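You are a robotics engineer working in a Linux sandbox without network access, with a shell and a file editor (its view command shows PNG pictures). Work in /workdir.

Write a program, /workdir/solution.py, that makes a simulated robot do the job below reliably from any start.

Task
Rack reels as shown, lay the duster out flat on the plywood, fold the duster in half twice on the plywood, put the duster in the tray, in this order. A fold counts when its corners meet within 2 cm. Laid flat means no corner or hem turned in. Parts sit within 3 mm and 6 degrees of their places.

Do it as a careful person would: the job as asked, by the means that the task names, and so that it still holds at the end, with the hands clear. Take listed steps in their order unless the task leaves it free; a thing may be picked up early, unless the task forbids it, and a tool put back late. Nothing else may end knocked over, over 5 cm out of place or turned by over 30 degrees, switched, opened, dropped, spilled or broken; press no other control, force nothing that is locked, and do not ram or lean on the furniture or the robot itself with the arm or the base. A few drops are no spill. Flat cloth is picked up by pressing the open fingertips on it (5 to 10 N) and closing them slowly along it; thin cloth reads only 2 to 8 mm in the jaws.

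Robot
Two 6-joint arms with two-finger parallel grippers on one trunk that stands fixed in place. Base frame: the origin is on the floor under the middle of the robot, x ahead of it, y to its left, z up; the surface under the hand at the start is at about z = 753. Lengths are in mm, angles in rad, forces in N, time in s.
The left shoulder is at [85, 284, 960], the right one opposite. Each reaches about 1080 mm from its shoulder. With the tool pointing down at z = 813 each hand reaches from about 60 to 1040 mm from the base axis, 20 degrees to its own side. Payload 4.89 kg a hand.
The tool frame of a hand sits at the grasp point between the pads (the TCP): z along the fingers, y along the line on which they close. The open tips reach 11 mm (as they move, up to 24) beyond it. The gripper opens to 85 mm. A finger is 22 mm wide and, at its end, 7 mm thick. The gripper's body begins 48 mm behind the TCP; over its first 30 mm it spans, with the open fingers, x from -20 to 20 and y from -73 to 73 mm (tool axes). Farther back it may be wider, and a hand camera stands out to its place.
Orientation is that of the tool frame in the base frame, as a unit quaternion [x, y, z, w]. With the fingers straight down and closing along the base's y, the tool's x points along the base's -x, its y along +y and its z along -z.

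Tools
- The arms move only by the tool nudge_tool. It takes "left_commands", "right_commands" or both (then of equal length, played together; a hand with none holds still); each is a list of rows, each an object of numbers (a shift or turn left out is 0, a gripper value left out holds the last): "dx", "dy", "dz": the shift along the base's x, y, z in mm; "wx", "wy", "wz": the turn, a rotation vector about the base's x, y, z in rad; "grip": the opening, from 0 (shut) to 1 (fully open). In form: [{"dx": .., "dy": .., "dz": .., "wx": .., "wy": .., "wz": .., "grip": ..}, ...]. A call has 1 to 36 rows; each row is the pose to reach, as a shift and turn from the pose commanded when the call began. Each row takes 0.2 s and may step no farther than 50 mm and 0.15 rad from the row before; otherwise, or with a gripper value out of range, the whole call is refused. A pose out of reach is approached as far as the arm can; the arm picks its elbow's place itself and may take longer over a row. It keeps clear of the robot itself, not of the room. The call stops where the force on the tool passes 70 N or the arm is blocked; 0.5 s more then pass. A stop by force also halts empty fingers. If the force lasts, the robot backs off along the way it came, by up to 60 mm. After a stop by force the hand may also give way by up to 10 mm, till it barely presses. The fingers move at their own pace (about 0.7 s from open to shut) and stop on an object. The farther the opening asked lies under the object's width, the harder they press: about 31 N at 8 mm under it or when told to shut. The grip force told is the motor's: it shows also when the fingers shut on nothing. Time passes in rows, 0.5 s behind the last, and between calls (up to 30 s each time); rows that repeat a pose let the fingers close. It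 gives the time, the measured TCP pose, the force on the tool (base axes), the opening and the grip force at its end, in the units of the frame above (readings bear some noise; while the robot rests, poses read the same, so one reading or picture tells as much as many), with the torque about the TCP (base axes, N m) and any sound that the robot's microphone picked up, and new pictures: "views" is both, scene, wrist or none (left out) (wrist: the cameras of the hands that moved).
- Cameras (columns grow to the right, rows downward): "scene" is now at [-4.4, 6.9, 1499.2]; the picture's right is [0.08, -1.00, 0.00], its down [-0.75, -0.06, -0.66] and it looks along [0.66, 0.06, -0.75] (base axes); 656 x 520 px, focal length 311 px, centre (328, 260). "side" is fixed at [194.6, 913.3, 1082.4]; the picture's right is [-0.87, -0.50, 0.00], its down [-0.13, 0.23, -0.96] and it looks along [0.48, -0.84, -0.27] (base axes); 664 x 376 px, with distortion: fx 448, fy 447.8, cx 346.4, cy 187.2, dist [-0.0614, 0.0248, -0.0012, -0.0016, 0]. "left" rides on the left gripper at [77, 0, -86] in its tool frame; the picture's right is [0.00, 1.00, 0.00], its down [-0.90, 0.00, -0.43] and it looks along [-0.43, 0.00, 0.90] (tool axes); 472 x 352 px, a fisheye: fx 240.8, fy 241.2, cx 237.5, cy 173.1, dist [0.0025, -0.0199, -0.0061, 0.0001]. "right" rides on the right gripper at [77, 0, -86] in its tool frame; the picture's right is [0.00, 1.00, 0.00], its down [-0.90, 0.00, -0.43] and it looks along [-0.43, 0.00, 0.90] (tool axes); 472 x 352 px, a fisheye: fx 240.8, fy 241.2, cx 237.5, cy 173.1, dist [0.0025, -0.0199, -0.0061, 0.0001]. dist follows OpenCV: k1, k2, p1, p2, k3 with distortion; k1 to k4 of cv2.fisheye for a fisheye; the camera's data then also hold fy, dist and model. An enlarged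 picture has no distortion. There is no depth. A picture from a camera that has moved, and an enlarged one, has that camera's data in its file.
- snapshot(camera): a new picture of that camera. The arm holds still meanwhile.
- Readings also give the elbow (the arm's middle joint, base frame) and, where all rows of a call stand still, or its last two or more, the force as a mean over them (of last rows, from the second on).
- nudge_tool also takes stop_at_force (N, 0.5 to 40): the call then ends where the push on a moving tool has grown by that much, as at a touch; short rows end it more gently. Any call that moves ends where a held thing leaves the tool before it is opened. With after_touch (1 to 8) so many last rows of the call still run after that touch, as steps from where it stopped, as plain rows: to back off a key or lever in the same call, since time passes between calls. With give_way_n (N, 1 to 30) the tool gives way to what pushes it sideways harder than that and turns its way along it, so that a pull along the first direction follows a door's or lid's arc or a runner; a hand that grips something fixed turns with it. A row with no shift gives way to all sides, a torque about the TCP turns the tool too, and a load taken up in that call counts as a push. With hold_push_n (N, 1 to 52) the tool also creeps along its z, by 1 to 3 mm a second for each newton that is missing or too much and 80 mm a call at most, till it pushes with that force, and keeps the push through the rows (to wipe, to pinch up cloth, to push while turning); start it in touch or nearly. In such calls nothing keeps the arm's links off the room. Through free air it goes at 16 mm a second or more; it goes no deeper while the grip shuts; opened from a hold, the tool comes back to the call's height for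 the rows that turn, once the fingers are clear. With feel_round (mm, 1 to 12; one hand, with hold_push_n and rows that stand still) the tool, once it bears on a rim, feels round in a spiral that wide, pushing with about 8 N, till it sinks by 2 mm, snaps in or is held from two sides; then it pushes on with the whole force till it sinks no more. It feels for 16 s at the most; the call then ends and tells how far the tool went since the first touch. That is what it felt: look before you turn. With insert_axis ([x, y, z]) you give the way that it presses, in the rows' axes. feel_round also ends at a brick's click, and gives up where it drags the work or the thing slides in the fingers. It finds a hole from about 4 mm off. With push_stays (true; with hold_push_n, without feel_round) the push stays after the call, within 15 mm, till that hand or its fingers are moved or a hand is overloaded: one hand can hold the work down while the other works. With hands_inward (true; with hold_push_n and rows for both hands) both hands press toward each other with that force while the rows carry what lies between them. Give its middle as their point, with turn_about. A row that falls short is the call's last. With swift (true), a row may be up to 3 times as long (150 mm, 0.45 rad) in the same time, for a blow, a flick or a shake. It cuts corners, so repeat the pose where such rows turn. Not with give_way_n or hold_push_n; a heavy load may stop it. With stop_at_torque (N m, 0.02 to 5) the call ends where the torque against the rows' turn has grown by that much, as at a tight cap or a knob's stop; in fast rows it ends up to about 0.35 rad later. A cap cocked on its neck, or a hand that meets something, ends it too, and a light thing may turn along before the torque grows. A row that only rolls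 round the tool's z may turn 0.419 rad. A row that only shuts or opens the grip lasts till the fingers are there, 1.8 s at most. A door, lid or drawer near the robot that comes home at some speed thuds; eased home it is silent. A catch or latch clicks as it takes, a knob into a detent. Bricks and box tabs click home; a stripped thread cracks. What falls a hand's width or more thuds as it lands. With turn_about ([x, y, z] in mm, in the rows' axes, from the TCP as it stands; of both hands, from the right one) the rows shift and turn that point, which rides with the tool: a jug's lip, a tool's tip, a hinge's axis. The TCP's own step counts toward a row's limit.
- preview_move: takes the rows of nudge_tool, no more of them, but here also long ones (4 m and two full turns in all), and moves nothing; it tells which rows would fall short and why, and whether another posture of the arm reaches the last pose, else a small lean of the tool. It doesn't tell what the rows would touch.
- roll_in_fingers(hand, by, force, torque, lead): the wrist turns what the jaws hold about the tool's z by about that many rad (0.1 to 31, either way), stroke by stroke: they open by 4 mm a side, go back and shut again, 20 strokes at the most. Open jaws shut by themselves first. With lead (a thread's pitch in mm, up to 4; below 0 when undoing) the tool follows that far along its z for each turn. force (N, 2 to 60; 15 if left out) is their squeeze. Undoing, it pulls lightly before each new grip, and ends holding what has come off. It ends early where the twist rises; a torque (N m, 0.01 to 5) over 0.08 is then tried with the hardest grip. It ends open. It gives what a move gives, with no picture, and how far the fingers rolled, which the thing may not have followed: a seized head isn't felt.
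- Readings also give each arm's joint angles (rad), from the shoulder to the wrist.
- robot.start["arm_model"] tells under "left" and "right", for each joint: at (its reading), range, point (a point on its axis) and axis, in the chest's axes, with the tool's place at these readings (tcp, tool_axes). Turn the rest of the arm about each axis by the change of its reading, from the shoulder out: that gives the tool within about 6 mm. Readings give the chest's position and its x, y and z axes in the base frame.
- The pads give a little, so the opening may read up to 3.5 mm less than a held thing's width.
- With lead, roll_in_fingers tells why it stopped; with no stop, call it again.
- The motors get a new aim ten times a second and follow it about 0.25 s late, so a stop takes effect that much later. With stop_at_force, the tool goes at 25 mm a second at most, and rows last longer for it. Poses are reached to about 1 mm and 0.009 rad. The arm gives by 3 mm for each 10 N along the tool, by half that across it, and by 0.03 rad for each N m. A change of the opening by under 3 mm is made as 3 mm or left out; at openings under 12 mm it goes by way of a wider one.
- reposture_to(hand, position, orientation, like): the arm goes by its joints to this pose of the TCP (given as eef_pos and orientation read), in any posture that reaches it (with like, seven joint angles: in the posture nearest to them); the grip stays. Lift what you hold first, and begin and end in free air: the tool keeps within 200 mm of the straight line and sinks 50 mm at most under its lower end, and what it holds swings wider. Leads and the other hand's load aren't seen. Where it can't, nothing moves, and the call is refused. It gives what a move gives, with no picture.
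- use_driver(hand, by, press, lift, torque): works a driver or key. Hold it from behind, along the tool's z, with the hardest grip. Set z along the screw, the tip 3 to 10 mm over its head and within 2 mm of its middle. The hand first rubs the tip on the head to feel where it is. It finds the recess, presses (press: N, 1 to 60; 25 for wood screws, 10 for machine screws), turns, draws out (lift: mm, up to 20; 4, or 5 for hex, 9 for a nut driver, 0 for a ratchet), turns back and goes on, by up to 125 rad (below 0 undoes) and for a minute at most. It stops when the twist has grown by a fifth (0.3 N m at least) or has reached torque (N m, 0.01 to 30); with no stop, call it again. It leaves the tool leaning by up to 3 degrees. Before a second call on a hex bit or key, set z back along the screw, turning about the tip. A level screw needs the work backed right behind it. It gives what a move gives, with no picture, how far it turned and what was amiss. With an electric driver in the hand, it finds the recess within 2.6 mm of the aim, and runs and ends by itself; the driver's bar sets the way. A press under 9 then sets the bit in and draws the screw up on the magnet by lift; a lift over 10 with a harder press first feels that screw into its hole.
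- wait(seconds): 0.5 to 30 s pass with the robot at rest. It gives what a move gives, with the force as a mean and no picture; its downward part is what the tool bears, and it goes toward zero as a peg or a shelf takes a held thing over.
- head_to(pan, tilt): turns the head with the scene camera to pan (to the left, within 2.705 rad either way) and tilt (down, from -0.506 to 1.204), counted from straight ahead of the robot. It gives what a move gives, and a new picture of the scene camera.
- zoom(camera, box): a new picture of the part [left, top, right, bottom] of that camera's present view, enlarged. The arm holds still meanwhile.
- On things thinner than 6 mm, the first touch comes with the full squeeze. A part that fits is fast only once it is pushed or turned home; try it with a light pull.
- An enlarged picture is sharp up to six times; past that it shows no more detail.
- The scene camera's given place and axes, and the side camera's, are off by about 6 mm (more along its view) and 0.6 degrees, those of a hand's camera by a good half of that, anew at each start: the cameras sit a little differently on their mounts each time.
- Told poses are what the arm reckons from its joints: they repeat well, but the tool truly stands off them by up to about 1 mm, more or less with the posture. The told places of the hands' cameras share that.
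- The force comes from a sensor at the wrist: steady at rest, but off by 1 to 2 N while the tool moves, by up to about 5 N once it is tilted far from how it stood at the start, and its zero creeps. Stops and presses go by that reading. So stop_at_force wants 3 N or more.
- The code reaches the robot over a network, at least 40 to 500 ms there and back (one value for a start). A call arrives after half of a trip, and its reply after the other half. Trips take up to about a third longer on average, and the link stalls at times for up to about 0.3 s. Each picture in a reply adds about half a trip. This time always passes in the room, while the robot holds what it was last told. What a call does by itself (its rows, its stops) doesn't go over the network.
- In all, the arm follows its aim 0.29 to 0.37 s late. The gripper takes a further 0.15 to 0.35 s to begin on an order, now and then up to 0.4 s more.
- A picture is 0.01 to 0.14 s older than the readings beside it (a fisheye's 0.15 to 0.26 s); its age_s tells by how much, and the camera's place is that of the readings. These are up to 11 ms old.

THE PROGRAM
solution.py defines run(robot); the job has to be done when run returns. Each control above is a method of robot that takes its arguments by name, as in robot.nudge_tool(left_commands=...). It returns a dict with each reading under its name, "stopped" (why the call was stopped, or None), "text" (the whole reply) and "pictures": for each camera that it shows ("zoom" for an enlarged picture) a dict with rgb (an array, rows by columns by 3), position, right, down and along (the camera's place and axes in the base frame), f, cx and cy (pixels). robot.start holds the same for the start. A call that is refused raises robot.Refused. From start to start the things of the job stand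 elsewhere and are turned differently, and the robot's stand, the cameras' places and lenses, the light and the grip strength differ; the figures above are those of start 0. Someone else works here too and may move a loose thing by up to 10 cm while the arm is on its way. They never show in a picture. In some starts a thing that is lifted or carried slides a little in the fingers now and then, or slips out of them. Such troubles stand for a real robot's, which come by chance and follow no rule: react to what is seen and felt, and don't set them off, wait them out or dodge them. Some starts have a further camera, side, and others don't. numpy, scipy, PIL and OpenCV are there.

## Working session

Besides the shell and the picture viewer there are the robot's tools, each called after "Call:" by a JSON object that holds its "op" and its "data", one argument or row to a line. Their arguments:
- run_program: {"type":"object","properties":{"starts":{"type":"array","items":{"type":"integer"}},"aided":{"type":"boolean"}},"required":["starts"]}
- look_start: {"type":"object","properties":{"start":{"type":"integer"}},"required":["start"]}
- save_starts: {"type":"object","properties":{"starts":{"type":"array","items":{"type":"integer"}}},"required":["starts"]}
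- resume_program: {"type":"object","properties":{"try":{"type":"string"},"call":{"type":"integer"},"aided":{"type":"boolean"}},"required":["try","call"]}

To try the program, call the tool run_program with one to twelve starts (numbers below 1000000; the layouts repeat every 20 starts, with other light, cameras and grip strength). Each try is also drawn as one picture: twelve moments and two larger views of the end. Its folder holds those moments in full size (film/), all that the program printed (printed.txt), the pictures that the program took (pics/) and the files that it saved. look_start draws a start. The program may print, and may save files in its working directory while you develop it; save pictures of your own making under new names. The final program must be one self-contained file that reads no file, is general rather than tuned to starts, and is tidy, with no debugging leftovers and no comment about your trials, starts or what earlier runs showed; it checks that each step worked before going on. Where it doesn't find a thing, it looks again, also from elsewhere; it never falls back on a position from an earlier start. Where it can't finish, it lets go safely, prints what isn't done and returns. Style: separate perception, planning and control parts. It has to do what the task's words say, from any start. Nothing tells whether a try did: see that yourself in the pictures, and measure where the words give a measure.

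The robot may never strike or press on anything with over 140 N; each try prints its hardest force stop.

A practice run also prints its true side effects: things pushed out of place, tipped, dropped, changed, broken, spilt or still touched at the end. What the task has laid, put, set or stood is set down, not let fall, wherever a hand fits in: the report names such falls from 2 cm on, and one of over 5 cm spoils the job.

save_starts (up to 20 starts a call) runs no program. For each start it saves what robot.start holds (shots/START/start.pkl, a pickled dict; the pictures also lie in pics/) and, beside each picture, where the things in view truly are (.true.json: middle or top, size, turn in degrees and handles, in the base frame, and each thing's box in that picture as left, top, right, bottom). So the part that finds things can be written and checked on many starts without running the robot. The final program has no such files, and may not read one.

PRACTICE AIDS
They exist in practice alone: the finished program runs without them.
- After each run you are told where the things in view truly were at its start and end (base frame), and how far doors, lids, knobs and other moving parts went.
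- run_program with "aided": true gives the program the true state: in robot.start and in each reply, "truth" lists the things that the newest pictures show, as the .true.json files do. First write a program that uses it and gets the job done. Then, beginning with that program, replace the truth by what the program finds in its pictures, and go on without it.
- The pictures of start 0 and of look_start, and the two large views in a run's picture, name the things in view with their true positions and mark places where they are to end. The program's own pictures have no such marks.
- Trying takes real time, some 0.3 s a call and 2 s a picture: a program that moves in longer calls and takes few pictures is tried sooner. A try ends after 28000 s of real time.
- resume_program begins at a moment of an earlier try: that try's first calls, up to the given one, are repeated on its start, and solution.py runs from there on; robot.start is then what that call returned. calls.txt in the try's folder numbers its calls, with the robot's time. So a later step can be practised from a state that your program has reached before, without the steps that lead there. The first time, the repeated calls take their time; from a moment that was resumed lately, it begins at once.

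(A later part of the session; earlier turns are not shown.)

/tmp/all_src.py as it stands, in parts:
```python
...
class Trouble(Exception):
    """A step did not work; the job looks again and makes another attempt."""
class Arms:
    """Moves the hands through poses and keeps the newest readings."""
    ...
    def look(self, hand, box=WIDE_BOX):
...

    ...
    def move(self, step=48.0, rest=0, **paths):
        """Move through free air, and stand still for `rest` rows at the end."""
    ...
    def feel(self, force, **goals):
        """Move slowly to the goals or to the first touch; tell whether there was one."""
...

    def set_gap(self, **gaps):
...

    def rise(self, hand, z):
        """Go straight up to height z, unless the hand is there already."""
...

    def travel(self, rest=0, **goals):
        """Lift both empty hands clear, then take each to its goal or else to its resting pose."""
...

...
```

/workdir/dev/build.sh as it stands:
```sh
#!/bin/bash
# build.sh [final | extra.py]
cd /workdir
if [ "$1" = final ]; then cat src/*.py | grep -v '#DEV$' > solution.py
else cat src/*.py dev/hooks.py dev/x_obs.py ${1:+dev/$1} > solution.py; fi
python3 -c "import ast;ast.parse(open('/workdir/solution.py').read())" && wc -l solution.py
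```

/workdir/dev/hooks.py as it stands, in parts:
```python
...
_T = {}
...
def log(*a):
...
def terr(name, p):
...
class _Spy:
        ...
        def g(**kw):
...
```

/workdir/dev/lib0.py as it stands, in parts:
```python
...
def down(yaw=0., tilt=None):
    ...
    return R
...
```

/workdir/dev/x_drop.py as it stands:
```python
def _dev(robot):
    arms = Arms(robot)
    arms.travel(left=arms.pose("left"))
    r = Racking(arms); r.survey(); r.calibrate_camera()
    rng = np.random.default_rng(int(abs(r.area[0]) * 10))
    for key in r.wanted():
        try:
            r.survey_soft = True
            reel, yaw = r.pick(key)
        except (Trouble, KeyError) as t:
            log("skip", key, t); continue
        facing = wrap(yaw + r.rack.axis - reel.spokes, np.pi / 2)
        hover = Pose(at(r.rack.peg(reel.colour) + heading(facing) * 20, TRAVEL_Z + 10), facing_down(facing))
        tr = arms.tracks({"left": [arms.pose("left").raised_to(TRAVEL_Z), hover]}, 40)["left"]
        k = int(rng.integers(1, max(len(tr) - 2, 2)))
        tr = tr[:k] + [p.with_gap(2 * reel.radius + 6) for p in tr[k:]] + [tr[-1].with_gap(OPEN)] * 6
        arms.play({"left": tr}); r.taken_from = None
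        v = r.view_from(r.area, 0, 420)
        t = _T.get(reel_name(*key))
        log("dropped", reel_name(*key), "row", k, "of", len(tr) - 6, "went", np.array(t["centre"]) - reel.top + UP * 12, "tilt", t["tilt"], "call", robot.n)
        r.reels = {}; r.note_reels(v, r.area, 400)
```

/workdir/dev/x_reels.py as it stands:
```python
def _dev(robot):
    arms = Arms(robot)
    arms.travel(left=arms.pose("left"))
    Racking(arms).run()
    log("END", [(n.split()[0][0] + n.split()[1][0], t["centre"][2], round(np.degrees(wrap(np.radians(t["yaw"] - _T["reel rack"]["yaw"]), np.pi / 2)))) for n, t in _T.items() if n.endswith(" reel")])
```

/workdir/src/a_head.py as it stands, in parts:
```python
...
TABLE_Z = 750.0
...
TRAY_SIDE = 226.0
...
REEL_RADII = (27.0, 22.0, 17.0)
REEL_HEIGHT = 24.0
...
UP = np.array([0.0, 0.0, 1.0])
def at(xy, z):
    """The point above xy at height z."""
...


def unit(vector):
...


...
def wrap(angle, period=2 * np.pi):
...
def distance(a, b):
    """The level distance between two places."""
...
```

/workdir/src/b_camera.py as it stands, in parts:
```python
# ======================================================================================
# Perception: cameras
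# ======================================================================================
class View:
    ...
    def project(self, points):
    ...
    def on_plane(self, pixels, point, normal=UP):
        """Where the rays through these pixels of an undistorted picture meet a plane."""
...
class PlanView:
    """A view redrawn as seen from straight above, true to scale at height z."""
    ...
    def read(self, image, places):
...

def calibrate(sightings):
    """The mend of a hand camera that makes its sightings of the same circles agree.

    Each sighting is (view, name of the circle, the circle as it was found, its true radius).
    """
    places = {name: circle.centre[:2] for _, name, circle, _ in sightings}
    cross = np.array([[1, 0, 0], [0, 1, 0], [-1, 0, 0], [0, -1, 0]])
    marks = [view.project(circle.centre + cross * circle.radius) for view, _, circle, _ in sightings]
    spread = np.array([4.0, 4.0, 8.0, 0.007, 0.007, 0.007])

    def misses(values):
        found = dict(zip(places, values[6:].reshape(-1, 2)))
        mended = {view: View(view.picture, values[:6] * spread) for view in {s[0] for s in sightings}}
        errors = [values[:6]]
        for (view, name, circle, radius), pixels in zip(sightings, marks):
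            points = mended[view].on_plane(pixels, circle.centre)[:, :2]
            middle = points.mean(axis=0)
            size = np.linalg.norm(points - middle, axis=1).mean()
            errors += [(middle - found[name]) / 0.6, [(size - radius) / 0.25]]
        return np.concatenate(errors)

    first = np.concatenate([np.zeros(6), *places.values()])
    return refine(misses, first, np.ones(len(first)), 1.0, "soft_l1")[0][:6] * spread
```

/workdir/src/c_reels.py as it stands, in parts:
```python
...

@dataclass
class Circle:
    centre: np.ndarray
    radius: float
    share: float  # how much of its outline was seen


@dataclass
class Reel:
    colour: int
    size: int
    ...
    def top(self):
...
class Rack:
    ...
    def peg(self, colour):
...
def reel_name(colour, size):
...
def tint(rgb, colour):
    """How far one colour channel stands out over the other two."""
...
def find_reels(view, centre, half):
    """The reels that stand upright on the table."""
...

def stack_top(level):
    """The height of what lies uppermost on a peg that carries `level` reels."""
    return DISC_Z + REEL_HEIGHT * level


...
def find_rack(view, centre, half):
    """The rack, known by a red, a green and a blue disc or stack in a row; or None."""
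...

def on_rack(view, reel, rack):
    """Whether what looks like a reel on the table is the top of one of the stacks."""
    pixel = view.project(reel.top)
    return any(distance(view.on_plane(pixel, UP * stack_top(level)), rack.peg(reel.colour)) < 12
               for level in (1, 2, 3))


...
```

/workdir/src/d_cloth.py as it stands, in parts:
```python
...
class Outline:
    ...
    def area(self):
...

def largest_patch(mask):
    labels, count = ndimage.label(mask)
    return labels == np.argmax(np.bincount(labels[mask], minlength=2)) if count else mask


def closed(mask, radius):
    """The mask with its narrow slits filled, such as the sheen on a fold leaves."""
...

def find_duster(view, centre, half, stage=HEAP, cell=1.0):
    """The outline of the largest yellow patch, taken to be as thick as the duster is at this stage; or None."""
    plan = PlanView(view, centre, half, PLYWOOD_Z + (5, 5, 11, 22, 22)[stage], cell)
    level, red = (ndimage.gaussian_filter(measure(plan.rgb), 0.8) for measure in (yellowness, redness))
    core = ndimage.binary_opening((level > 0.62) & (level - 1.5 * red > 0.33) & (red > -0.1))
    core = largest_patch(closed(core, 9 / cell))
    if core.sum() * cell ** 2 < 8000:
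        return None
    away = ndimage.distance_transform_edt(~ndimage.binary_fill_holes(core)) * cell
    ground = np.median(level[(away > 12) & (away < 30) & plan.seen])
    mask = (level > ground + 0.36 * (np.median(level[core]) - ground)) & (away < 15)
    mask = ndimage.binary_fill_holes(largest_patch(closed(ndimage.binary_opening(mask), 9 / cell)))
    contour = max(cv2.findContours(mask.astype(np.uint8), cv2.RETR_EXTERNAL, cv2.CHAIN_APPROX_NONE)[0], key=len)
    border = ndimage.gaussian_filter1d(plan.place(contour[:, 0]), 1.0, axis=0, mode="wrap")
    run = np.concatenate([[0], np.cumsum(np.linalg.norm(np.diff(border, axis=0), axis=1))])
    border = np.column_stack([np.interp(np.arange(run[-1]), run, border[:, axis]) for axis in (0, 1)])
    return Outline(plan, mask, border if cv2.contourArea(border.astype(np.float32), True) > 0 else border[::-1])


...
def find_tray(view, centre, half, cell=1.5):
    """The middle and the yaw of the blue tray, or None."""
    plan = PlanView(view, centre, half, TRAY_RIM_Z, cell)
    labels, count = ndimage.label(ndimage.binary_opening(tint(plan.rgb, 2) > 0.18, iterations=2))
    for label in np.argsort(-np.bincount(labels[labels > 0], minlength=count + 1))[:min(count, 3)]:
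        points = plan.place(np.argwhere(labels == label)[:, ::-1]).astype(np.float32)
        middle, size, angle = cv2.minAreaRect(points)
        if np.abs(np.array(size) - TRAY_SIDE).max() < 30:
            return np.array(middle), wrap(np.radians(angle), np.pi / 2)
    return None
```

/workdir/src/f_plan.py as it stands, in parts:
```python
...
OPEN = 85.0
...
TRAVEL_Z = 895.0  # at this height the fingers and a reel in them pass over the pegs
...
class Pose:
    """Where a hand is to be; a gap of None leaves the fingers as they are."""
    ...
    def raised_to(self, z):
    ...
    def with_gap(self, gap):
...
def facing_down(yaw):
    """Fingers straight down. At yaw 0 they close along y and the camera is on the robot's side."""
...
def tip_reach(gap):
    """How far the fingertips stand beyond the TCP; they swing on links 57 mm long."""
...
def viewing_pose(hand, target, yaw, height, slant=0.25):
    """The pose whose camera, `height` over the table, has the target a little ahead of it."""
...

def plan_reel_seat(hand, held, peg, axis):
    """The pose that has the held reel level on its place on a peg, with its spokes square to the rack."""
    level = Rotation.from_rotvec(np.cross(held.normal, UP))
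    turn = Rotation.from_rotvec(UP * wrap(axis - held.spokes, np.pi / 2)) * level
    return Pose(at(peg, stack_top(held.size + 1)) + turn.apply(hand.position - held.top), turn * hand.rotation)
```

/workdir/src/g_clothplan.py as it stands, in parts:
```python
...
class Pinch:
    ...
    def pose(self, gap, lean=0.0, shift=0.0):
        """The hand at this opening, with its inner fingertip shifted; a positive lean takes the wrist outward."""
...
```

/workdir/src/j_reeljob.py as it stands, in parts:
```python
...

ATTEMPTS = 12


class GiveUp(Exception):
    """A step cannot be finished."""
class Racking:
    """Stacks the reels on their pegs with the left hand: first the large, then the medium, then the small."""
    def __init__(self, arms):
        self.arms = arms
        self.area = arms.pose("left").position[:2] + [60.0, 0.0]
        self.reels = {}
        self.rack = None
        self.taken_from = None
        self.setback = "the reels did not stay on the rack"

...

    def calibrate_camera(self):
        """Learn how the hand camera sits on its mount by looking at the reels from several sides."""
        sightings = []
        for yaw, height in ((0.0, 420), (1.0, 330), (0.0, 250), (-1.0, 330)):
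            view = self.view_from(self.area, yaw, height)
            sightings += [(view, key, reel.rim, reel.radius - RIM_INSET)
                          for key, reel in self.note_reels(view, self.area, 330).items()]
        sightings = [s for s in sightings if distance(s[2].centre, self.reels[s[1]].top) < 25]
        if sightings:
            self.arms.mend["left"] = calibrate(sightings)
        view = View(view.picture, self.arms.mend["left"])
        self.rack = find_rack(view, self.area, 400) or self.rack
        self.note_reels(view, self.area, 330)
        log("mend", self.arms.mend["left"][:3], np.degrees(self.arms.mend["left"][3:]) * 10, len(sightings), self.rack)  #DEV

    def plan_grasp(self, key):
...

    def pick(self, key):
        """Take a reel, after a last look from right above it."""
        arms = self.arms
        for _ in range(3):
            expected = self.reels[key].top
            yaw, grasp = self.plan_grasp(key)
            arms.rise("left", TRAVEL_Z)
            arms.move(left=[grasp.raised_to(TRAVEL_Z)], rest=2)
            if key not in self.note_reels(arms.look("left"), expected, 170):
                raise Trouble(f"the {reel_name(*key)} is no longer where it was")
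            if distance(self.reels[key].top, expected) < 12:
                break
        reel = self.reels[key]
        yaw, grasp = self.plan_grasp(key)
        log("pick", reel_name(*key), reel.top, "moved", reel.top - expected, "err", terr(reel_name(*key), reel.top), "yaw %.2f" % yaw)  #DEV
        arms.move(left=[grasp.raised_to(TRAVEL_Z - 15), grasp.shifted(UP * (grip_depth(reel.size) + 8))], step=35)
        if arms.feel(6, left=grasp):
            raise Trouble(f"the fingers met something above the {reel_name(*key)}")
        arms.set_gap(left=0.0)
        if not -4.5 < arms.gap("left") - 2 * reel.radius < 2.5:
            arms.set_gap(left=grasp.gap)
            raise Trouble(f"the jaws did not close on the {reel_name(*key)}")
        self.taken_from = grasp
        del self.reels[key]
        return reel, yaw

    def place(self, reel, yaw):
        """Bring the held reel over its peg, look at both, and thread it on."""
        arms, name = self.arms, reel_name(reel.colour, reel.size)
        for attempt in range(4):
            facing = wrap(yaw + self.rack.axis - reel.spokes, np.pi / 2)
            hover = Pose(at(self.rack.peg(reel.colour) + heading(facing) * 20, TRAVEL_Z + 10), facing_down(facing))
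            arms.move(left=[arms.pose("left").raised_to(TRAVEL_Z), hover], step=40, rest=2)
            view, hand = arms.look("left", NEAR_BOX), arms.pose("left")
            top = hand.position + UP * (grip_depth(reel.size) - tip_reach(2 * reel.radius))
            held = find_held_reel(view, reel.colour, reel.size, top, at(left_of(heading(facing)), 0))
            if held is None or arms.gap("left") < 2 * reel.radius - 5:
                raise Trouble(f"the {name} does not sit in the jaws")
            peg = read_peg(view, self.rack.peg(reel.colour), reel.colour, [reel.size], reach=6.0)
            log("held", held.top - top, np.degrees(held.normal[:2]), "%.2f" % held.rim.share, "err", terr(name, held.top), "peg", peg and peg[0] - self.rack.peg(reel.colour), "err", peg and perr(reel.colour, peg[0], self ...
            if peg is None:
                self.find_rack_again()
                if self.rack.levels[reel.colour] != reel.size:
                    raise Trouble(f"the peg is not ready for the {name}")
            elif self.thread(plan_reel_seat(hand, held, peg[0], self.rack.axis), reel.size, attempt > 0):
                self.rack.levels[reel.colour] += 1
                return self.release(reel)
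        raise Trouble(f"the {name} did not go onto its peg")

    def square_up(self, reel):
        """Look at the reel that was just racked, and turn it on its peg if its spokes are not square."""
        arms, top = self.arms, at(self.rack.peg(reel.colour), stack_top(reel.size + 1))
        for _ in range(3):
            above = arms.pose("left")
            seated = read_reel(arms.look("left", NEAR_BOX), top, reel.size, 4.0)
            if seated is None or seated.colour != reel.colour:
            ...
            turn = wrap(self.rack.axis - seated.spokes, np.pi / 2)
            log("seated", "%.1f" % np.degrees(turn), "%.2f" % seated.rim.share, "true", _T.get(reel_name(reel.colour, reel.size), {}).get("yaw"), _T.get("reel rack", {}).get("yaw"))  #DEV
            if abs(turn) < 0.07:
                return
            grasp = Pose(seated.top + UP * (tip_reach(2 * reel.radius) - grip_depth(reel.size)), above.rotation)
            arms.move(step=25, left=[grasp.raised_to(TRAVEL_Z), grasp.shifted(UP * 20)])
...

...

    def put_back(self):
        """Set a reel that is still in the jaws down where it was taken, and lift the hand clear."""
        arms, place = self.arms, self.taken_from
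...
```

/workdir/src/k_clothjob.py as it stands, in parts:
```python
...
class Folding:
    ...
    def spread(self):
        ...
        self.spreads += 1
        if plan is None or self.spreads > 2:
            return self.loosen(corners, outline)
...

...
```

Call:
{"op": "resume_program", "data": {
  "try": "030_start4",
  "call": 82,
  "aided": true
}}

```text
start 4: the program ran to its end; ended at 495 s after 129 calls; force stops 0; side effects: none; picture: runs/032_start4/film.png
truly, at the start (base frame, mm): reel rack middle [755.0, 445.0, 795.0], turned -90.0 degrees; large red reel middle [606.0, 436.0, 762.0], turned 66.0 degrees; large green reel middle [855.0, 474.0, 762.0], turned -68.0 degrees; large blue reel middle [650.0, 568.0, 762.0], turned -104.0 degrees; medium red reel middle [604.0, 357.0, 762.0], turned -105.0 degrees; medium green reel middle [569.0, 532.0, 762.0], turned -92.0 degrees; medium blue reel middle [501.0, 456.0, 762.0], turned -111.0 degrees; small red reel middle [576.0, 594.0, 762.0], turned -161.0 degrees; small green reel middle [491.0, 350.0, 762.0], turned -130.0 degrees; small blue reel middle [513.0, 576.0, 762.0], turned 89.0 degrees; duster middle [703.0, 48.0, 771.0], its own corners [[658.0, 71.0, 756.0], [674.0, -30.0, 756.0], [806.0, -53.0, 756.0], [679.0, 180.0, 757.0]], 37% lying open; plywood top [655.0, 90.0, 753.0], turned -90.0 degrees; tray top [566.0, -268.0, 754.0], turned -90.0 degrees; tray middle [566.0, -268.0, 765.0], turned -90.0 degrees
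truly, at the end (base frame, mm): reel rack middle [755.0, 445.0, 795.0], turned -90.0 degrees; large red reel middle [755.0, 521.0, 771.0], turned 0.0 degrees; large green reel middle [755.0, 445.0, 771.0], turned -90.0 degrees; large blue reel middle [755.0, 370.0, 771.0], turned -90.0 degrees; medium red reel middle [755.0, 521.0, 795.0], turned 180.0 degrees; medium green reel middle [755.0, 446.0, 795.0], turned -91.0 degrees; medium blue reel middle [756.0, 369.0, 795.0], turned -90.0 degrees; small red reel middle [755.0, 522.0, 819.0], turned 180.0 degrees; small green reel middle [756.0, 445.0, 819.0], turned -93.0 degrees; small blue reel middle [756.0, 369.0, 819.0], turned 90.0 degrees; duster middle [703.0, 48.0, 771.0], its own corners [[658.0, 71.0, 756.0], [674.0, -30.0, 756.0], [806.0, -53.0, 756.0], [679.0, 180.0, 757.0]], 37% lying open; plywood top [655.0, 90.0, 753.0], turned -90.0 degrees; tray top [566.0, -268.0, 754.0], turned -90.0 degrees; leaflet middle [1007.0, 384.0, 883.0], turned -90.0 degrees; tray middle [566.0, -268.0, 765.0], turned -90.0 degrees; plug middle [716.0, -395.0, 768.0], turned 67.0 degrees
```

```bash
cd /workdir && python3 - <<'EOF'
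p='src/c_reels.py'; s=open(p).read()
s=s.replace('''@dataclass
class Rack:''','''@dataclass
class Patch:
    """A coloured patch, as the least rectangle round it."""
    middle: np.ndarray
    sides: np.ndarray
    yaw: float  # the bearing of the first side


@dataclass
class Rack:''')
s=s.replace('''def stack_top(level):''','''def find_patches(plan, mask):
    """The patches of a mask, largest first."""
    labels, count = ndimage.label(mask)
    cells = sorted((np.argwhere(labels == label)[:, ::-1] for label in range(1, count + 1)), key=len, reverse=True)
    boxes = [cv2.minAreaRect(plan.place(patch).astype(np.float32)) for patch in cells]
    return [Patch(np.array(middle), np.array(sides), np.radians(angle)) for middle, sides, angle in boxes]


def find_wire(view, centre, half, colour):
    """The patches that can be a reel of this colour, however it lies."""
    plan = PlanView(view, centre, half, TABLE_Z + REEL_HEIGHT)
    patches = find_patches(plan, closed(ndimage.binary_opening(tint(plan.rgb, colour) > 0.35), 5))
    return [patch for patch in patches if patch.sides.min() > 14 and 24 < patch.sides.max() < 100]


def stack_top(level):''')
s=s.replace('''def on_rack(view, reel, rack):
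    """Whether what looks like a reel on the table is the top of one of the stacks."""
    pixel = view.project(reel.top)
    return any(distance(view.on_plane(pixel, UP * stack_top(level)), rack.peg(reel.colour)) < 12
               for level in (1, 2, 3))
''','''def on_rack(view, place, peg):
    """Whether what looks like a reel on the table is the disc or the stack of this peg."""
    pixel = view.project(at(place, TABLE_Z + REEL_HEIGHT))
    return any(distance(view.on_plane(pixel, UP * stack_top(level)), peg) < 12 for level in range(4))
''')
open(p,'w').write(s)

p='src/d_cloth.py'; s=open(p).read()
a=s.index('def largest_patch'); b=s.index('def find_duster')
helpers=s[a:b]; s=s[:a]+s[b:]
a=s.index('    labels, count = ndimage.label(ndimage.binary_opening(tint(plan.rgb, 2)')
s=s[:a]+'''    for patch in find_patches(plan, ndimage.binary_opening(tint(plan.rgb, 2) > 0.18, iterations=2)):
        if np.abs(patch.sides - TRAY_SIDE).max() < 30:
            return patch.middle, wrap(patch.yaw, np.pi / 2)
    return None


'''
open(p,'w').write(s)

# shared image helpers go with the cameras
p='src/c_reels.py'; s=open(p).read()
a=s.index('@dataclass\nclass Patch'); b=s.index('@dataclass\nclass Rack'); patch=s[a:b]; s=s[:a]+s[b:]
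a=s.index('def find_patches'); b=s.index('def find_wire'); fp=s[a:b]; s=s[:a]+s[b:]
open(p,'w').write(s)
p='src/b_camera.py'; s=open(p).read()
s=s.replace('def calibrate(',patch+fp+helpers+'def calibrate(')
open(p,'w').write(s)
p='src/a_head.py'; s=open(p).read(); s=s.replace('# Perception: cameras','# Perception: cameras and pictures'); open(p,'w').write(s)

p='src/f_plan.py'; s=open(p).read()
s=s.replace('''def plan_reel_seat(''','''def plan_fallen_grasp(patch, size):
    """The pose that takes a fallen reel across its round, and the lean at which it is to be set down."""
    radius = REEL_RADII[size]
    yaw = wrap(patch.yaw + np.pi / 2 * np.abs(patch.sides - 2 * radius).argmax(), np.pi)
    tips = at(patch.middle, TABLE_Z + radius - 8)
    grasp = Pose(tips + UP * tip_reach(2 * radius), facing_down(yaw), 2 * radius + 26)
    return grasp, 0.87 if patch.sides.min() < REEL_HEIGHT + 2 else 0.0


def crowds_a_peg(reel, rack):
    return any(distance(reel.top, rack.peg(colour)) < reel.radius + 42 for colour in range(3))


def free_place(spots, reels, rack):
    """The place with most room among the spots where reels have stood."""
    low, high = np.min(spots, axis=0), np.max(spots, axis=0)
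    places = [low + (high - low) * shares for shares in itertools.product(np.linspace(0.1, 0.9, 17), repeat=2)]

    def worth(place):
        room = [distance(place, reel.top) - reel.radius for reel in reels]
        room += [distance(place, rack.peg(colour)) - 70 for colour in range(3)]
        return min(*room, 70) - 0.1 * distance(place, (low + high) / 2)

    return max(places, key=worth)


def plan_reel_seat(''')
open(p,'w').write(s)

p='src/j_reeljob.py'; s=open(p).read()
a=s.index('        self.reels = {}\n        self.rack = None'); b=s.index('    def calibrate_camera')
s=s[:a]+'''        self.reels = {}  # the loose reels, by colour and size
        self.spots = []  # where reels have stood
        self.rack = None
        self.home = None  # where the reel in the jaws can be set down
        self.unchecked = None  # the reel that was taken last, until it has been seen on its peg

    def run(self):
        setback = "the reels did not stay on the rack"
        for _ in range(ATTEMPTS):
            try:
                self.put_back()
                self.survey()
                crowding = [key for key, reel in self.reels.items() if crowds_a_peg(reel, self.rack)]
                if self.missing():
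                    self.set_aside(*self.find_fallen())
                elif crowding:
                    self.set_aside(self.aim(crowding[0])[1])
                elif self.wanted() or self.unchecked:
                    self.rack_all()
                else:
                    return
            except Trouble as trouble:
                log("TROUBLE", trouble)  #DEV
                setback = trouble
        raise GiveUp(setback)

    def wanted(self):
        """The reels that are not yet on the rack, in the order in which they are to go on it."""
        return [(colour, size) for size in range(3) for colour in (2, 1, 0) if self.rack.levels[colour] <= size]

    def missing(self):
        return [key for key in self.wanted() if key not in self.reels]

    def rack_all(self):
        if not self.arms.mend["left"].any():
            self.calibrate_camera()
        if self.unchecked and self.rack.levels[self.unchecked.colour] > self.unchecked.size:
            self.square_up(self.unchecked)
        while self.wanted():
            reel, yaw = self.pick(self.wanted()[0])
            self.place(reel, yaw)
            self.square_up(reel)
        self.area = self.rack.middle

    def view_from(self, target, yaw, height, slant=0.25):
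        self.arms.rise("left", TRAVEL_Z)
        gap = None if self.home else OPEN
        self.arms.move(left=[viewing_pose("left", target, yaw, height, slant).with_gap(gap)], rest=2)
        return self.arms.look("left")

    def note_reels(self, view, centre, half):
        """Take down the loose reels that a view shows."""
        found = {(reel.colour, reel.size): reel for reel in reversed(find_reels(view, centre, half))
                 if not (self.rack and on_rack(view, reel.top, self.rack.peg(reel.colour)))}
        self.reels.update(found)
        return found

    def survey(self):
        """Find the rack and the reels that are still loose, looking from further places as needed."""
        self.reels, fresh = {}, False
        for shift, yaw in SURVEY:
            target = self.area + shift
            view = self.view_from(target, yaw, 420)
            rack = find_rack(view, target, 400)
            if rack and fresh:
                self.rack.levels = list(map(max, rack.levels, self.rack.levels))
            elif rack:
                self.rack, fresh = rack, True
            self.note_reels(view, target, 400)
            log("survey", target, rack, sorted(self.reels))  #DEV
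            if fresh and not self.missing():
                break
        if self.rack is None:
            raise GiveUp("the rack was not found")
        self.reels = {key: reel for key, reel in self.reels.items() if key in self.wanted()}
        places = [reel.top[:2] for reel in self.reels.values()]
        self.area = np.mean(places + [self.rack.middle], axis=0)
        self.spots += places

'''+s[b:]
s=s.replace('ATTEMPTS = 12\n','''ATTEMPTS = 24
SURVEY = (((0, 0), 0), ((0, 0), 0.7), ((100, 0), -0.5), ((-120, 0), 0), ((0, -220), 0), ((0, 160), 0),
          ((-100, -350), -0.5), ((100, -350), 0))  # shifts and yaws of the views, tried in turn
''')
a=s.index('    def pick(self'); b=s.index('        arms.move(left=[grasp.raised_to(TRAVEL_Z - 15)')
s=s[:a]+'''    def aim(self, key):
        """Take a last look at a reel from right above it; give the yaw and the pose that take it."""
        for _ in range(3):
            expected = self.reels[key].top
            self.arms.rise("left", TRAVEL_Z)
            self.arms.move(left=[self.plan_grasp(key)[1].raised_to(TRAVEL_Z)], rest=2)
            if key not in self.note_reels(self.arms.look("left"), expected, 170):
                raise Trouble(f"the {reel_name(*key)} is no longer where it was")
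            if distance(self.reels[key].top, expected) < 12:
                break
        return self.plan_grasp(key)

    def pick(self, key):
        yaw, grasp = self.aim(key)
        arms, reel = self.arms, self.reels[key]
        log("pick", reel_name(*key), reel.top, "err", terr(reel_name(*key), reel.top), "yaw %.2f" % yaw)  #DEV
'''+s[b:]
s=s.replace('''        self.taken_from = grasp
        del self.reels[key]
''','''        self.home, self.unchecked = grasp, self.reels.pop(key)
''')
s=s.replace('''        for _ in range(3):
            above = arms.pose("left")
            seated''','''        if distance(arms.pose("left").position, top) > 15:
            over = Pose(at(top, TRAVEL_Z + 10), facing_down(wrap(self.rack.axis, np.pi / 2)), 2 * reel.radius + 11)
            arms.move(left=[over], rest=2)
        for _ in range(3):
            above = arms.pose("left")
            seated''')
s=s.replace('''            if abs(turn) < 0.07:
                return
''','''            if abs(turn) < 0.07:
                break
''')
s=s.replace('''            self.release(reel)

    def release''','''            self.release(reel)
        self.unchecked = None

    def release''')
s=s.replace('self.taken_from','self.home')
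s=s.replace('''    def put_back(self):
        """Set a reel that is still in the jaws down where it was taken, and lift the hand clear."""''','''    def find_fallen(self):
        """The grasp for a missing reel that lies on its side or leans on something, and the lean to set it down."""
        for target in (self.area, np.mean(self.spots + [self.area], axis=0)):
            view = self.view_from(target, 0.0, 420)
            for colour, size in self.missing():
                for patch in find_wire(view, target, 300, colour):
                    if not on_rack(view, patch.middle, self.rack.peg(colour)) and all(
                            distance(patch.middle, reel.top) > reel.radius for reel in self.reels.values()):
                        above = self.view_from(patch.middle, 0.0, 260, 0.0)
                        log("patch", patch, find_wire(above, patch.middle, 70, colour))  #DEV
                        for close in find_wire(above, patch.middle, 70, colour):
                            if distance(close.middle, patch.middle) < 15:
                                return plan_fallen_grasp(close, size)
        raise GiveUp("not found: " + ", ".join(reel_name(*key) for key in self.missing()))

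    def set_aside(self, grasp, lean=0.0):
        """Take a reel that has fallen, and stand it on a free place of the table."""
        arms = self.arms
        arms.move(left=[grasp.raised_to(TRAVEL_Z)], rest=1)
        arms.feel(6, left=grasp)
        arms.set_gap(left=0.0)
        place = free_place(self.spots + [self.area], self.reels.values(), self.rack)
        rotation = facing_down(1.2) * Rotation.from_rotvec([0, lean, 0]) if lean else grasp.rotation
        log("aside", arms.pose("left").position - grasp.position, arms.gap("left"), place, lean)  #DEV
        self.home = Pose(at(place, TABLE_Z + 22), rotation, grasp.gap)
        self.put_back()

    def put_back(self):
        """Set a reel that is still in the jaws down on the table, and lift the hand clear."""''')
open(p,'w').write(s)
EOF
sed -i 's/r.taken_from/r.home/' dev/x_drop.py
cat > dev/x_fall.py <<'EOF'
def _dev(robot):
    """Make awkward states: one reel on its side, one leaning on another; then rack."""
    arms = Arms(robot)
    arms.travel(left=arms.pose("left"))
    r = Racking(arms); r.survey(); r.calibrate_camera()
    seed = int(abs(r.area[0]) * 10); rng = np.random.default_rng(seed)
    keys = [r.wanted()[i] for i in rng.permutation(9)]
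    reel, yaw = r.pick(keys[0]); g = r.home; r.home = None
    rot = facing_down(rng.uniform(0.6, 1.5)) * Rotation.from_rotvec([0, 1.2, 0])
    pl = free_place(r.spots, r.reels.values(), r.rack)
    arms.move(left=[g.with_gap(None).raised_to(900), Pose(at(pl, 900), rot), Pose(at(pl, 815), rot)])
    arms.feel(4, left=Pose(at(pl, 765), rot)); arms.set_gap(left=g.gap); arms.rise("left", 900)
    reel, yaw = r.pick(keys[1]); g = r.home; r.home = None
    o = r.reels[keys[2]]; pl = o.top[:2] + unit(r.area - o.top[:2]) * (o.radius + rng.uniform(0.0, 0.4) * reel.radius)
    arms.move(left=[g.with_gap(None).raised_to(900), Pose(at(pl, 900), g.rotation), Pose(at(pl, 812), g.rotation)])
    arms.set_gap(left=g.gap); arms.rise("left", 900); r.view_from(r.area, 0, 420)
    log("MADE", robot.n, [(reel_name(*k), _T[reel_name(*k)]["centre"], _T[reel_name(*k)]["tilt"]) for k in keys[:3]])
    r.unchecked = None
    r.run()
    log("END", [(n.split()[0][0] + n.split()[1][0], t["centre"][2], round(np.degrees(wrap(np.radians(t["yaw"] - _T["reel rack"]["yaw"]), np.pi / 2)))) for n, t in _T.items() if n.endswith(" reel")])
EOF
dev/build.sh x_reels.py
```

```text
1499 solution.py
```

Call:
{"op": "resume_program", "data": {
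  "try": "030_start13",
  "call": 83,
  "aided": true
}}

```text
start 13: the program ran to its end; ended at 517 s after 157 calls; force stops 0; side effects: none; picture: runs/033_start13/film.png
truly, at the start (base frame, mm): reel rack middle [804.0, 438.0, 795.0], turned -90.0 degrees; large red reel middle [624.0, 399.0, 762.0], turned 102.0 degrees; large green reel middle [531.0, 352.0, 762.0], turned -171.0 degrees; large blue reel middle [712.0, 412.0, 762.0], turned -160.0 degrees; medium red reel middle [544.0, 585.0, 762.0], turned 88.0 degrees; medium green reel middle [551.0, 512.0, 762.0], turned 55.0 degrees; medium blue reel middle [884.0, 401.0, 762.0], turned -116.0 degrees; small red reel middle [693.0, 570.0, 762.0], turned 137.0 degrees; small green reel middle [556.0, 434.0, 762.0], turned -77.0 degrees; small blue reel middle [698.0, 322.0, 762.0], turned 85.0 degrees; duster middle [778.0, 54.0, 771.0], its own corners [[737.0, 102.0, 756.0], [729.0, -10.0, 756.0], [833.0, -74.0, 757.0], [814.0, 189.0, 757.0]], 37% lying open; plywood top [705.0, 90.0, 753.0], turned -90.0 degrees; tray top [624.0, -263.0, 754.0], turned -90.0 degrees; tray middle [624.0, -263.0, 765.0], turned -90.0 degrees
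truly, at the end (base frame, mm): reel rack middle [804.0, 438.0, 795.0], turned -90.0 degrees; large red reel middle [804.0, 514.0, 771.0], turned 89.0 degrees; large green reel middle [804.0, 438.0, 771.0], turned -180.0 degrees; large blue reel middle [804.0, 362.0, 771.0], turned -180.0 degrees; medium red reel middle [805.0, 513.0, 795.0], turned 90.0 degrees; medium green reel middle [805.0, 438.0, 795.0], turned 90.0 degrees; medium blue reel middle [804.0, 362.0, 795.0], turned 180.0 degrees; small red reel middle [805.0, 513.0, 819.0], turned -180.0 degrees; small green reel middle [805.0, 438.0, 819.0], turned -90.0 degrees; small blue reel middle [805.0, 362.0, 819.0], turned 90.0 degrees; duster middle [778.0, 54.0, 771.0], its own corners [[737.0, 102.0, 756.0], [729.0, -10.0, 756.0], [833.0, -74.0, 757.0], [814.0, 189.0, 757.0]], 37% lying open; plywood top [705.0, 90.0, 753.0], turned -90.0 degrees; tray top [624.0, -263.0, 754.0], turned -90.0 degrees; leaflet middle [1038.0, 361.0, 883.0], turned -88.0 degrees; tray middle [624.0, -263.0, 765.0], turned -90.0 degrees
```

```bash
cd /workdir && grep -E "TROUBLE|aside|patch|END|Error|seated" runs/033_start13/log.txt | cut -c1-200; dev/build.sh x_fall.py
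```

```text
[210.7] aside [-0.1 -0.2  0.2] 53.1 [666.  537.4] 0.0
[241.5] aside [ 0.1 -0.4  0.1] 43.9 [632.8 365.2] 0.0
[272.7] aside [ 0.1 -0.2  0.5] 33.1 [566.2 431.4] 0.0
[339.9] seated -0.2 0.81 true -180.0 -90.0
[363.6] seated -0.2 0.86 true -180.0 -90.0
[386.3] seated 0.7 0.88 true 89.0 -90.0
[409.0] seated 0.1 0.86 true 180.0 -90.0
[431.6] seated -0.1 0.78 true 90.0 -90.0
[454.1] seated 0.4 0.85 true 90.0 -90.0
[474.7] seated 0.4 0.90 true 90.0 -90.0
[493.9] seated 0.2 0.90 true -90.0 -90.0
[513.8] seated -0.1 0.94 true -180.0 -90.0
[516.5] END [('lr', 771.0, -1), ('lg', 771.0, 0), ('lb', 771.0, 0), ('mr', 795.0, 0), ('mg', 795.0, 0), ('mb', 795.0, 0), ('sr', 819.0, 0), ('sg', 819.0, 0), ('sb', 819.0, 0)]
1514 solution.py
```

Call:
{"op": "run_program", "data": {
  "starts": [2,3,9,10],
  "aided": true
}}

```text
start 2: the program ran to its end; ended at 53 s after 24 calls; force stops 0; side effects: rl large red is still touched; picture: runs/034_start2/film.png
truly, at the start (base frame, mm): reel rack middle [839.0, 442.0, 795.0], turned -86.0 degrees; large red reel middle [729.0, 441.0, 762.0], turned -90.0 degrees; large green reel middle [710.0, 355.0, 762.0], turned -88.0 degrees; large blue reel middle [729.0, 540.0, 762.0], turned -77.0 degrees; medium red reel middle [555.0, 321.0, 764.0], turned 141.0 degrees; medium green reel middle [610.0, 566.0, 762.0], turned -7.0 degrees; medium blue reel middle [619.0, 463.0, 762.0], turned -75.0 degrees; small red reel middle [537.0, 562.0, 762.0], turned -83.0 degrees; small green reel middle [538.0, 485.0, 762.0], turned 32.0 degrees; small blue reel middle [529.0, 390.0, 762.0], turned -67.0 degrees; duster middle [719.0, 56.0, 771.0], its own corners [[683.0, 93.0, 756.0], [662.0, -6.0, 756.0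], [779.0, -77.0, 757.0], [744.0, 188.0, 757.0]], 37% lying open; plywood top [705.0, 90.0, 753.0], turned -90.0 degrees; tray top [628.0, -252.0, 754.0], turned -90.0 degrees; tray middle [628.0, -252.0, 765.0], turned -90.0 degrees
truly, at the end (base frame, mm): reel rack middle [839.0, 442.0, 795.0], turned -86.0 degrees; large red reel middle [768.0, 382.0, 762.0], turned -81.0 degrees; large green reel middle [710.0, 355.0, 762.0], turned -88.0 degrees; large blue reel middle [729.0, 540.0, 762.0], turned -77.0 degrees; medium red reel middle [555.0, 321.0, 764.0], turned 141.0 degrees; medium green reel middle [622.0, 377.0, 772.0], turned -38.0 degrees; medium blue reel middle [619.0, 463.0, 762.0], turned -75.0 degrees; small red reel middle [537.0, 562.0, 762.0], turned -83.0 degrees; small green reel middle [538.0, 485.0, 762.0], turned 32.0 degrees; small blue reel middle [529.0, 390.0, 762.0], turned -67.0 degrees; duster middle [719.0, 56.0, 771.0], its own corners [[683.0, 93.0, 756.0], [662.0, -6.0, 756.0], [779.0, -77.0, 757.0], [744.0, 188.0, 757.0]], 37% lying open; plywood top [705.0, 90.0, 753.0], turned -90.0 degrees; tray top [628.0, -252.0, 754.0], turned -90.0 degrees; leaflet middle [1049.0, 331.0, 883.0], turned -88.0 degrees; tray middle [628.0, -252.0, 765.0], turned -90.0 degrees
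Traceback (most recent call last):
  File "solution.py", line 1468, in run
    try: _dev(_Spy(robot))
         ~~~~^^^^^^^^^^^^^
  File "solution.py", line 1507, in _dev
    reel, yaw = r.pick(keys[1]); g = r.home; r.home = None
                ~~~~~~^^^^^^^^^
  File "solution.py", line 1107, in pick
    raise Trouble(f"the fingers met something above the {reel_name(*key)}")
<run_path>.Trouble: the fingers met something above the large red reel

start 3: the program ran to its end; ended at 407 s after 212 calls; force stops 0; side effects: none; picture: runs/034_start3/film.png
truly, at the start (base frame, mm): reel rack middle [793.0, 406.0, 795.0], turned -85.0 degrees; large red reel middle [680.0, 416.0, 762.0], turned -90.0 degrees; large green reel middle [680.0, 336.0, 762.0], turned -110.0 degrees; large blue reel middle [694.0, 508.0, 762.0], turned -13.0 degrees; medium red reel middle [494.0, 351.0, 762.0], turned -160.0 degrees; medium green reel middle [560.0, 564.0, 762.0], turned 139.0 degrees; medium blue reel middle [588.0, 357.0, 762.0], turned 129.0 degrees; small red reel middle [476.0, 527.0, 762.0], turned -122.0 degrees; small green reel middle [506.0, 456.0, 762.0], turned -148.0 degrees; small blue reel middle [569.0, 488.0, 762.0], turned -174.0 degrees; duster middle [689.0, 13.0, 770.0], its own corners [[655.0, 57.0, 756.0], [635.0, -48.0, 756.0], [733.0, -119.0, 757.0], [728.0, 149.0, 757.0]], 37% lying open; plywood top [655.0, 40.0, 753.0], turned -90.0 degrees; tray top [569.0, -343.0, 754.0], turned -88.0 degrees; tray middle [569.0, -343.0, 765.0], turned -88.0 degrees
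truly, at the end (base frame, mm): reel rack middle [793.0, 406.0, 795.0], turned -85.0 degrees; large red reel middle [786.0, 480.0, 771.0], turned -84.0 degrees; large green reel middle [793.0, 405.0, 771.0], turned 5.0 degrees; large blue reel middle [800.0, 330.0, 771.0], turned 5.0 degrees; medium red reel middle [786.0, 481.0, 795.0], turned -175.0 degrees; medium green reel middle [793.0, 405.0, 795.0], turned 95.0 degrees; medium blue reel middle [799.0, 330.0, 795.0], turned -175.0 degrees; small red reel middle [786.0, 481.0, 819.0], turned -85.0 degrees; small green reel middle [793.0, 405.0, 819.0], turned -176.0 degrees; small blue reel middle [799.0, 330.0, 819.0], turned 5.0 degrees; duster middle [689.0, 13.0, 770.0], its own corners [[655.0, 57.0, 756.0], [635.0, -48.0, 756.0], [733.0, -119.0, 757.0], [728.0, 149.0, 757.0]], 37% lying open; plywood top [655.0, 40.0, 753.0], turned -90.0 degrees; tray top [569.0, -343.0, 754.0], turned -88.0 degrees; leaflet middle [997.0, 274.0, 883.0], turned -89.0 degrees; tray middle [569.0, -343.0, 765.0], turned -88.0 degrees; plug middle [716.0, -445.0, 768.0], turned 67.0 degrees

start 9: the program ran to its end; ended at 46 s after 24 calls; force stops 0; side effects: rl medium red is still touched; picture: runs/034_start9/film.png
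truly, at the start (base frame, mm): reel rack middle [771.0, 270.0, 795.0], turned 99.0 degrees; large red reel middle [666.0, 289.0, 762.0], turned -89.0 degrees; large green reel middle [630.0, 215.0, 762.0], turned -85.0 degrees; large blue reel middle [665.0, 391.0, 762.0], turned -104.0 degrees; medium red reel middle [551.0, 210.0, 762.0], turned -167.0 degrees; medium green reel middle [576.0, 380.0, 762.0], turned -90.0 degrees; medium blue reel middle [474.0, 438.0, 762.0], turned -160.0 degrees; small red reel middle [543.0, 441.0, 762.0], turned 73.0 degrees; small green reel middle [598.0, 285.0, 762.0], turned -49.0 degrees; small blue reel middle [485.0, 229.0, 762.0], turned -67.0 degrees; duster middle [637.0, -82.0, 771.0], its own corners [[573.0, -51.0, 756.0], [613.0, -161.0, 756.0], [718.0, -189.0, 756.0], [599.0, 39.0, 756.0]], 34% lying open; plywood top [655.0, -60.0, 753.0], turned -90.0 degrees; tray top [578.0, -402.0, 754.0], turned -90.0 degrees; tray middle [578.0, -402.0, 765.0], turned -90.0 degrees
truly, at the end (base frame, mm): reel rack middle [771.0, 270.0, 795.0], turned 99.0 degrees; large red reel middle [666.0, 289.0, 762.0], turned -89.0 degrees; large green reel middle [630.0, 215.0, 762.0], turned -85.0 degrees; large blue reel middle [495.0, 311.0, 777.0], turned -28.0 degrees; medium red reel middle [533.0, 186.0, 762.0], turned -169.0 degrees; medium green reel middle [577.0, 381.0, 762.0], turned -90.0 degrees; medium blue reel middle [474.0, 438.0, 762.0], turned -160.0 degrees; small red reel middle [543.0, 441.0, 762.0], turned 73.0 degrees; small green reel middle [598.0, 285.0, 762.0], turned -49.0 degrees; small blue reel middle [485.0, 229.0, 762.0], turned -67.0 degrees; duster middle [637.0, -82.0, 771.0], its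 own corners [[573.0, -51.0, 756.0], [613.0, -161.0, 756.0], [718.0, -189.0, 756.0], [599.0, 39.0, 756.0]], 34% lying open; plywood top [655.0, -60.0, 753.0], turned -90.0 degrees; tray top [578.0, -402.0, 754.0], turned -90.0 degrees; tray middle [578.0, -402.0, 765.0], turned -90.0 degrees; plug middle [716.0, -545.0, 768.0], turned 67.0 degrees; leaflet middle [994.0, 208.0, 883.0], turned -87.0 degrees
Traceback (most recent call last):
  File "solution.py", line 1468, in run
    try: _dev(_Spy(robot))
         ~~~~^^^^^^^^^^^^^
  File "solution.py", line 1507, in _dev
    reel, yaw = r.pick(keys[1]); g = r.home; r.home = None
                ~~~~~~^^^^^^^^^
  File "solution.py", line 1107, in pick
    raise Trouble(f"the fingers met something above the {reel_name(*key)}")
<run_path>.Trouble: the fingers met something above the medium red reel

start 10: the program ran to its end; ended at 433 s after 207 calls; force stops 0; side effects: none; picture: runs/034_start10/film.png
truly, at the start (base frame, mm): reel rack middle [863.0, 461.0, 795.0], turned -88.0 degrees; large red reel middle [715.0, 450.0, 762.0], turned 114.0 degrees; large green reel middle [730.0, 363.0, 762.0], turned -81.0 degrees; large blue reel middle [708.0, 530.0, 762.0], turned -90.0 degrees; medium red reel middle [640.0, 325.0, 762.0], turned 98.0 degrees; medium green reel middle [629.0, 515.0, 762.0], turned -86.0 degrees; medium blue reel middle [596.0, 403.0, 762.0], turned -126.0 degrees; small red reel middle [561.0, 504.0, 762.0], turned -135.0 degrees; small green reel middle [715.0, 596.0, 762.0], turned 148.0 degrees; small blue reel middle [506.0, 349.0, 762.0], turned -164.0 degrees; duster middle [697.0, 126.0, 770.0], its own corners [[642.0, 155.0, 756.0], [659.0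, 43.0, 756.0], [787.0, 7.0, 756.0], [703.0, 269.0, 757.0]], 39% lying open; plywood top [705.0, 90.0, 753.0], turned -90.0 degrees; tray top [628.0, -252.0, 754.0], turned -90.0 degrees
truly, at the end (base frame, mm): reel rack middle [863.0, 461.0, 795.0], turned -88.0 degrees; large red reel middle [861.0, 538.0, 771.0], turned 91.0 degrees; large green reel middle [864.0, 462.0, 771.0], turned -88.0 degrees; large blue reel middle [865.0, 386.0, 771.0], turned -88.0 degrees; medium red reel middle [861.0, 538.0, 795.0], turned 92.0 degrees; medium green reel middle [864.0, 462.0, 795.0], turned -89.0 degrees; medium blue reel middle [866.0, 385.0, 795.0], turned -89.0 degrees; small red reel middle [861.0, 537.0, 819.0], turned -178.0 degrees; small green reel middle [864.0, 462.0, 819.0], turned -179.0 degrees; small blue reel middle [866.0, 385.0, 819.0], turned 91.0 degrees; duster middle [697.0, 126.0, 770.0], its own corners [[642.0, 155.0, 756.0], [659.0, 43.0, 756.0], [787.0, 7.0, 756.0], [703.0, 269.0, 757.0]], 39% lying open; plywood top [705.0, 90.0, 753.0], turned -90.0 degrees; tray top [628.0, -252.0, 754.0], turned -90.0 degrees; leaflet middle [1050.0, 375.0, 883.0], turned -89.0 degrees; tray middle [628.0, -252.0, 765.0], turned -90.0 degrees
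```

```bash
cd /workdir && for s in 3 10; do grep -E "MADE|TROUBLE|aside|patch|END|Error" runs/034_start$s/log.txt | cut -c1-280; done; grep -E "pick" runs/034_start2/log.txt; tail -4 runs/034_start2/moves.txt | cut -c1-250
```

```text
[55.9] MADE 30 [('large green reel', [592.0, 417.0, 777.0], 90), ('small blue reel', [580.0, 515.0, 767.0], 90), ('medium green reel', [560.0, 564.0, 762.0], 0)]
[102.3] patch Patch(middle=array([595.7, 416.7]), sides=array([20.6, 50.2]), yaw=np.float64(0.9900399889329901)) [Patch(middle=array([593.4, 415.4]), sides=array([22.5, 50.5]), yaw=np.float64(0.982793660764939))]
[112.2] aside [-0.4 -0.8 -0. ] 51.9 [598.7 471.3] 0.87
[179.7] patch Patch(middle=array([579.8, 515. ]), sides=array([31.1, 19.9]), yaw=np.float64(0.22347659958145008)) [Patch(middle=array([581.7, 514.3]), sides=array([30. , 20.5]), yaw=np.float64(0.21866896131309815))]
[189.5] aside [-0.  -0.4  0. ] 33.2 [554.6 413.6] 0.87
[406.9] END [('lr', 771.0, 1), ('lg', 771.0, 0), ('lb', 771.0, 0), ('mr', 795.0, 0), ('mg', 795.0, 0), ('mb', 795.0, 0), ('sr', 819.0, 0), ('sg', 819.0, -1), ('sb', 819.0, 0)]
[60.4] MADE 30 [('small blue reel', [518.0, 344.0, 767.0], 90), ('medium blue reel', [666.0, 492.0, 772.0], 90), ('large blue reel', [708.0, 530.0, 762.0], 0)]
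[110.5] patch Patch(middle=array([669., 494.]), sides=array([19.6, 39.2]), yaw=np.float64(0.946773275178154)) [Patch(middle=array([708.5, 529.5]), sides=array([47., 47.]), yaw=np.float64(1.5707963267948966)), Patch(middle=array([666.8, 491.8]), sides=array([21. , 39.6]), yaw=np.f
[120.9] aside [ 1.3  0.1 10.1] 42.4 [618.1 420.3] 0.87
[193.2] patch Patch(middle=array([516.6, 343.9]), sides=array([20.2, 30.4]), yaw=np.float64(0.6805212817734738)) [Patch(middle=array([519.6, 344.7]), sides=array([20. , 28.9]), yaw=np.float64(0.7328151129382697))]
[203.4] aside [-0.   0.1 -0.2] 32.8 [526.8 393.1] 0.87
[299.3] TROUBLE the jaws did not close on the medium blue reel
[432.7] END [('lr', 771.0, -1), ('lg', 771.0, 0), ('lb', 771.0, 0), ('mr', 795.0, 0), ('mg', 795.0, -1), ('mb', 795.0, -1), ('sr', 819.0, 0), ('sg', 819.0, -1), ('sb', 819.0, -1)]
[29.1] pick medium green reel [611.1 565.5 774. ] err [ 1.1 -0.5] yaw 0.00
[48.1] pick large red reel [731.7 441.5 774. ] err [ 1.7 -0.5] yaw 0.35
    reel, yaw = r.pick(keys[1]); g = r.home; r.home = None
  File "solution.py", line 1107, in pick
20 [44.8] {'left_commands': 3} | l [626.9 382.6 900.3] F[-0.8 -2.1  2.7] gap 61.9 gf 0.2 
21 [48.1] {'left_commands': 12} | l [730.6 441.2 894.9] F[ 0.  -0.6 -0.2] gap 71.8 gf 0.1 
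23 [50.6] {'left_commands': 4} | l [731.5 441.3 802.2] F[0.2 0.  0.3] gap 71.8 gf 0.1 
24 [52.4] {'left_commands': 2, 'stop_at_force': 6} | l [731.5 441.8 788.2] F[-0.3  0.2  1.1] gap 71.4 gf 0.0 
```

```bash
cd /workdir && sed -i 's/self.spreads > 2/self.spreads > 4/' src/k_clothjob.py && dev/build.sh
```

```text
1494 solution.py
```

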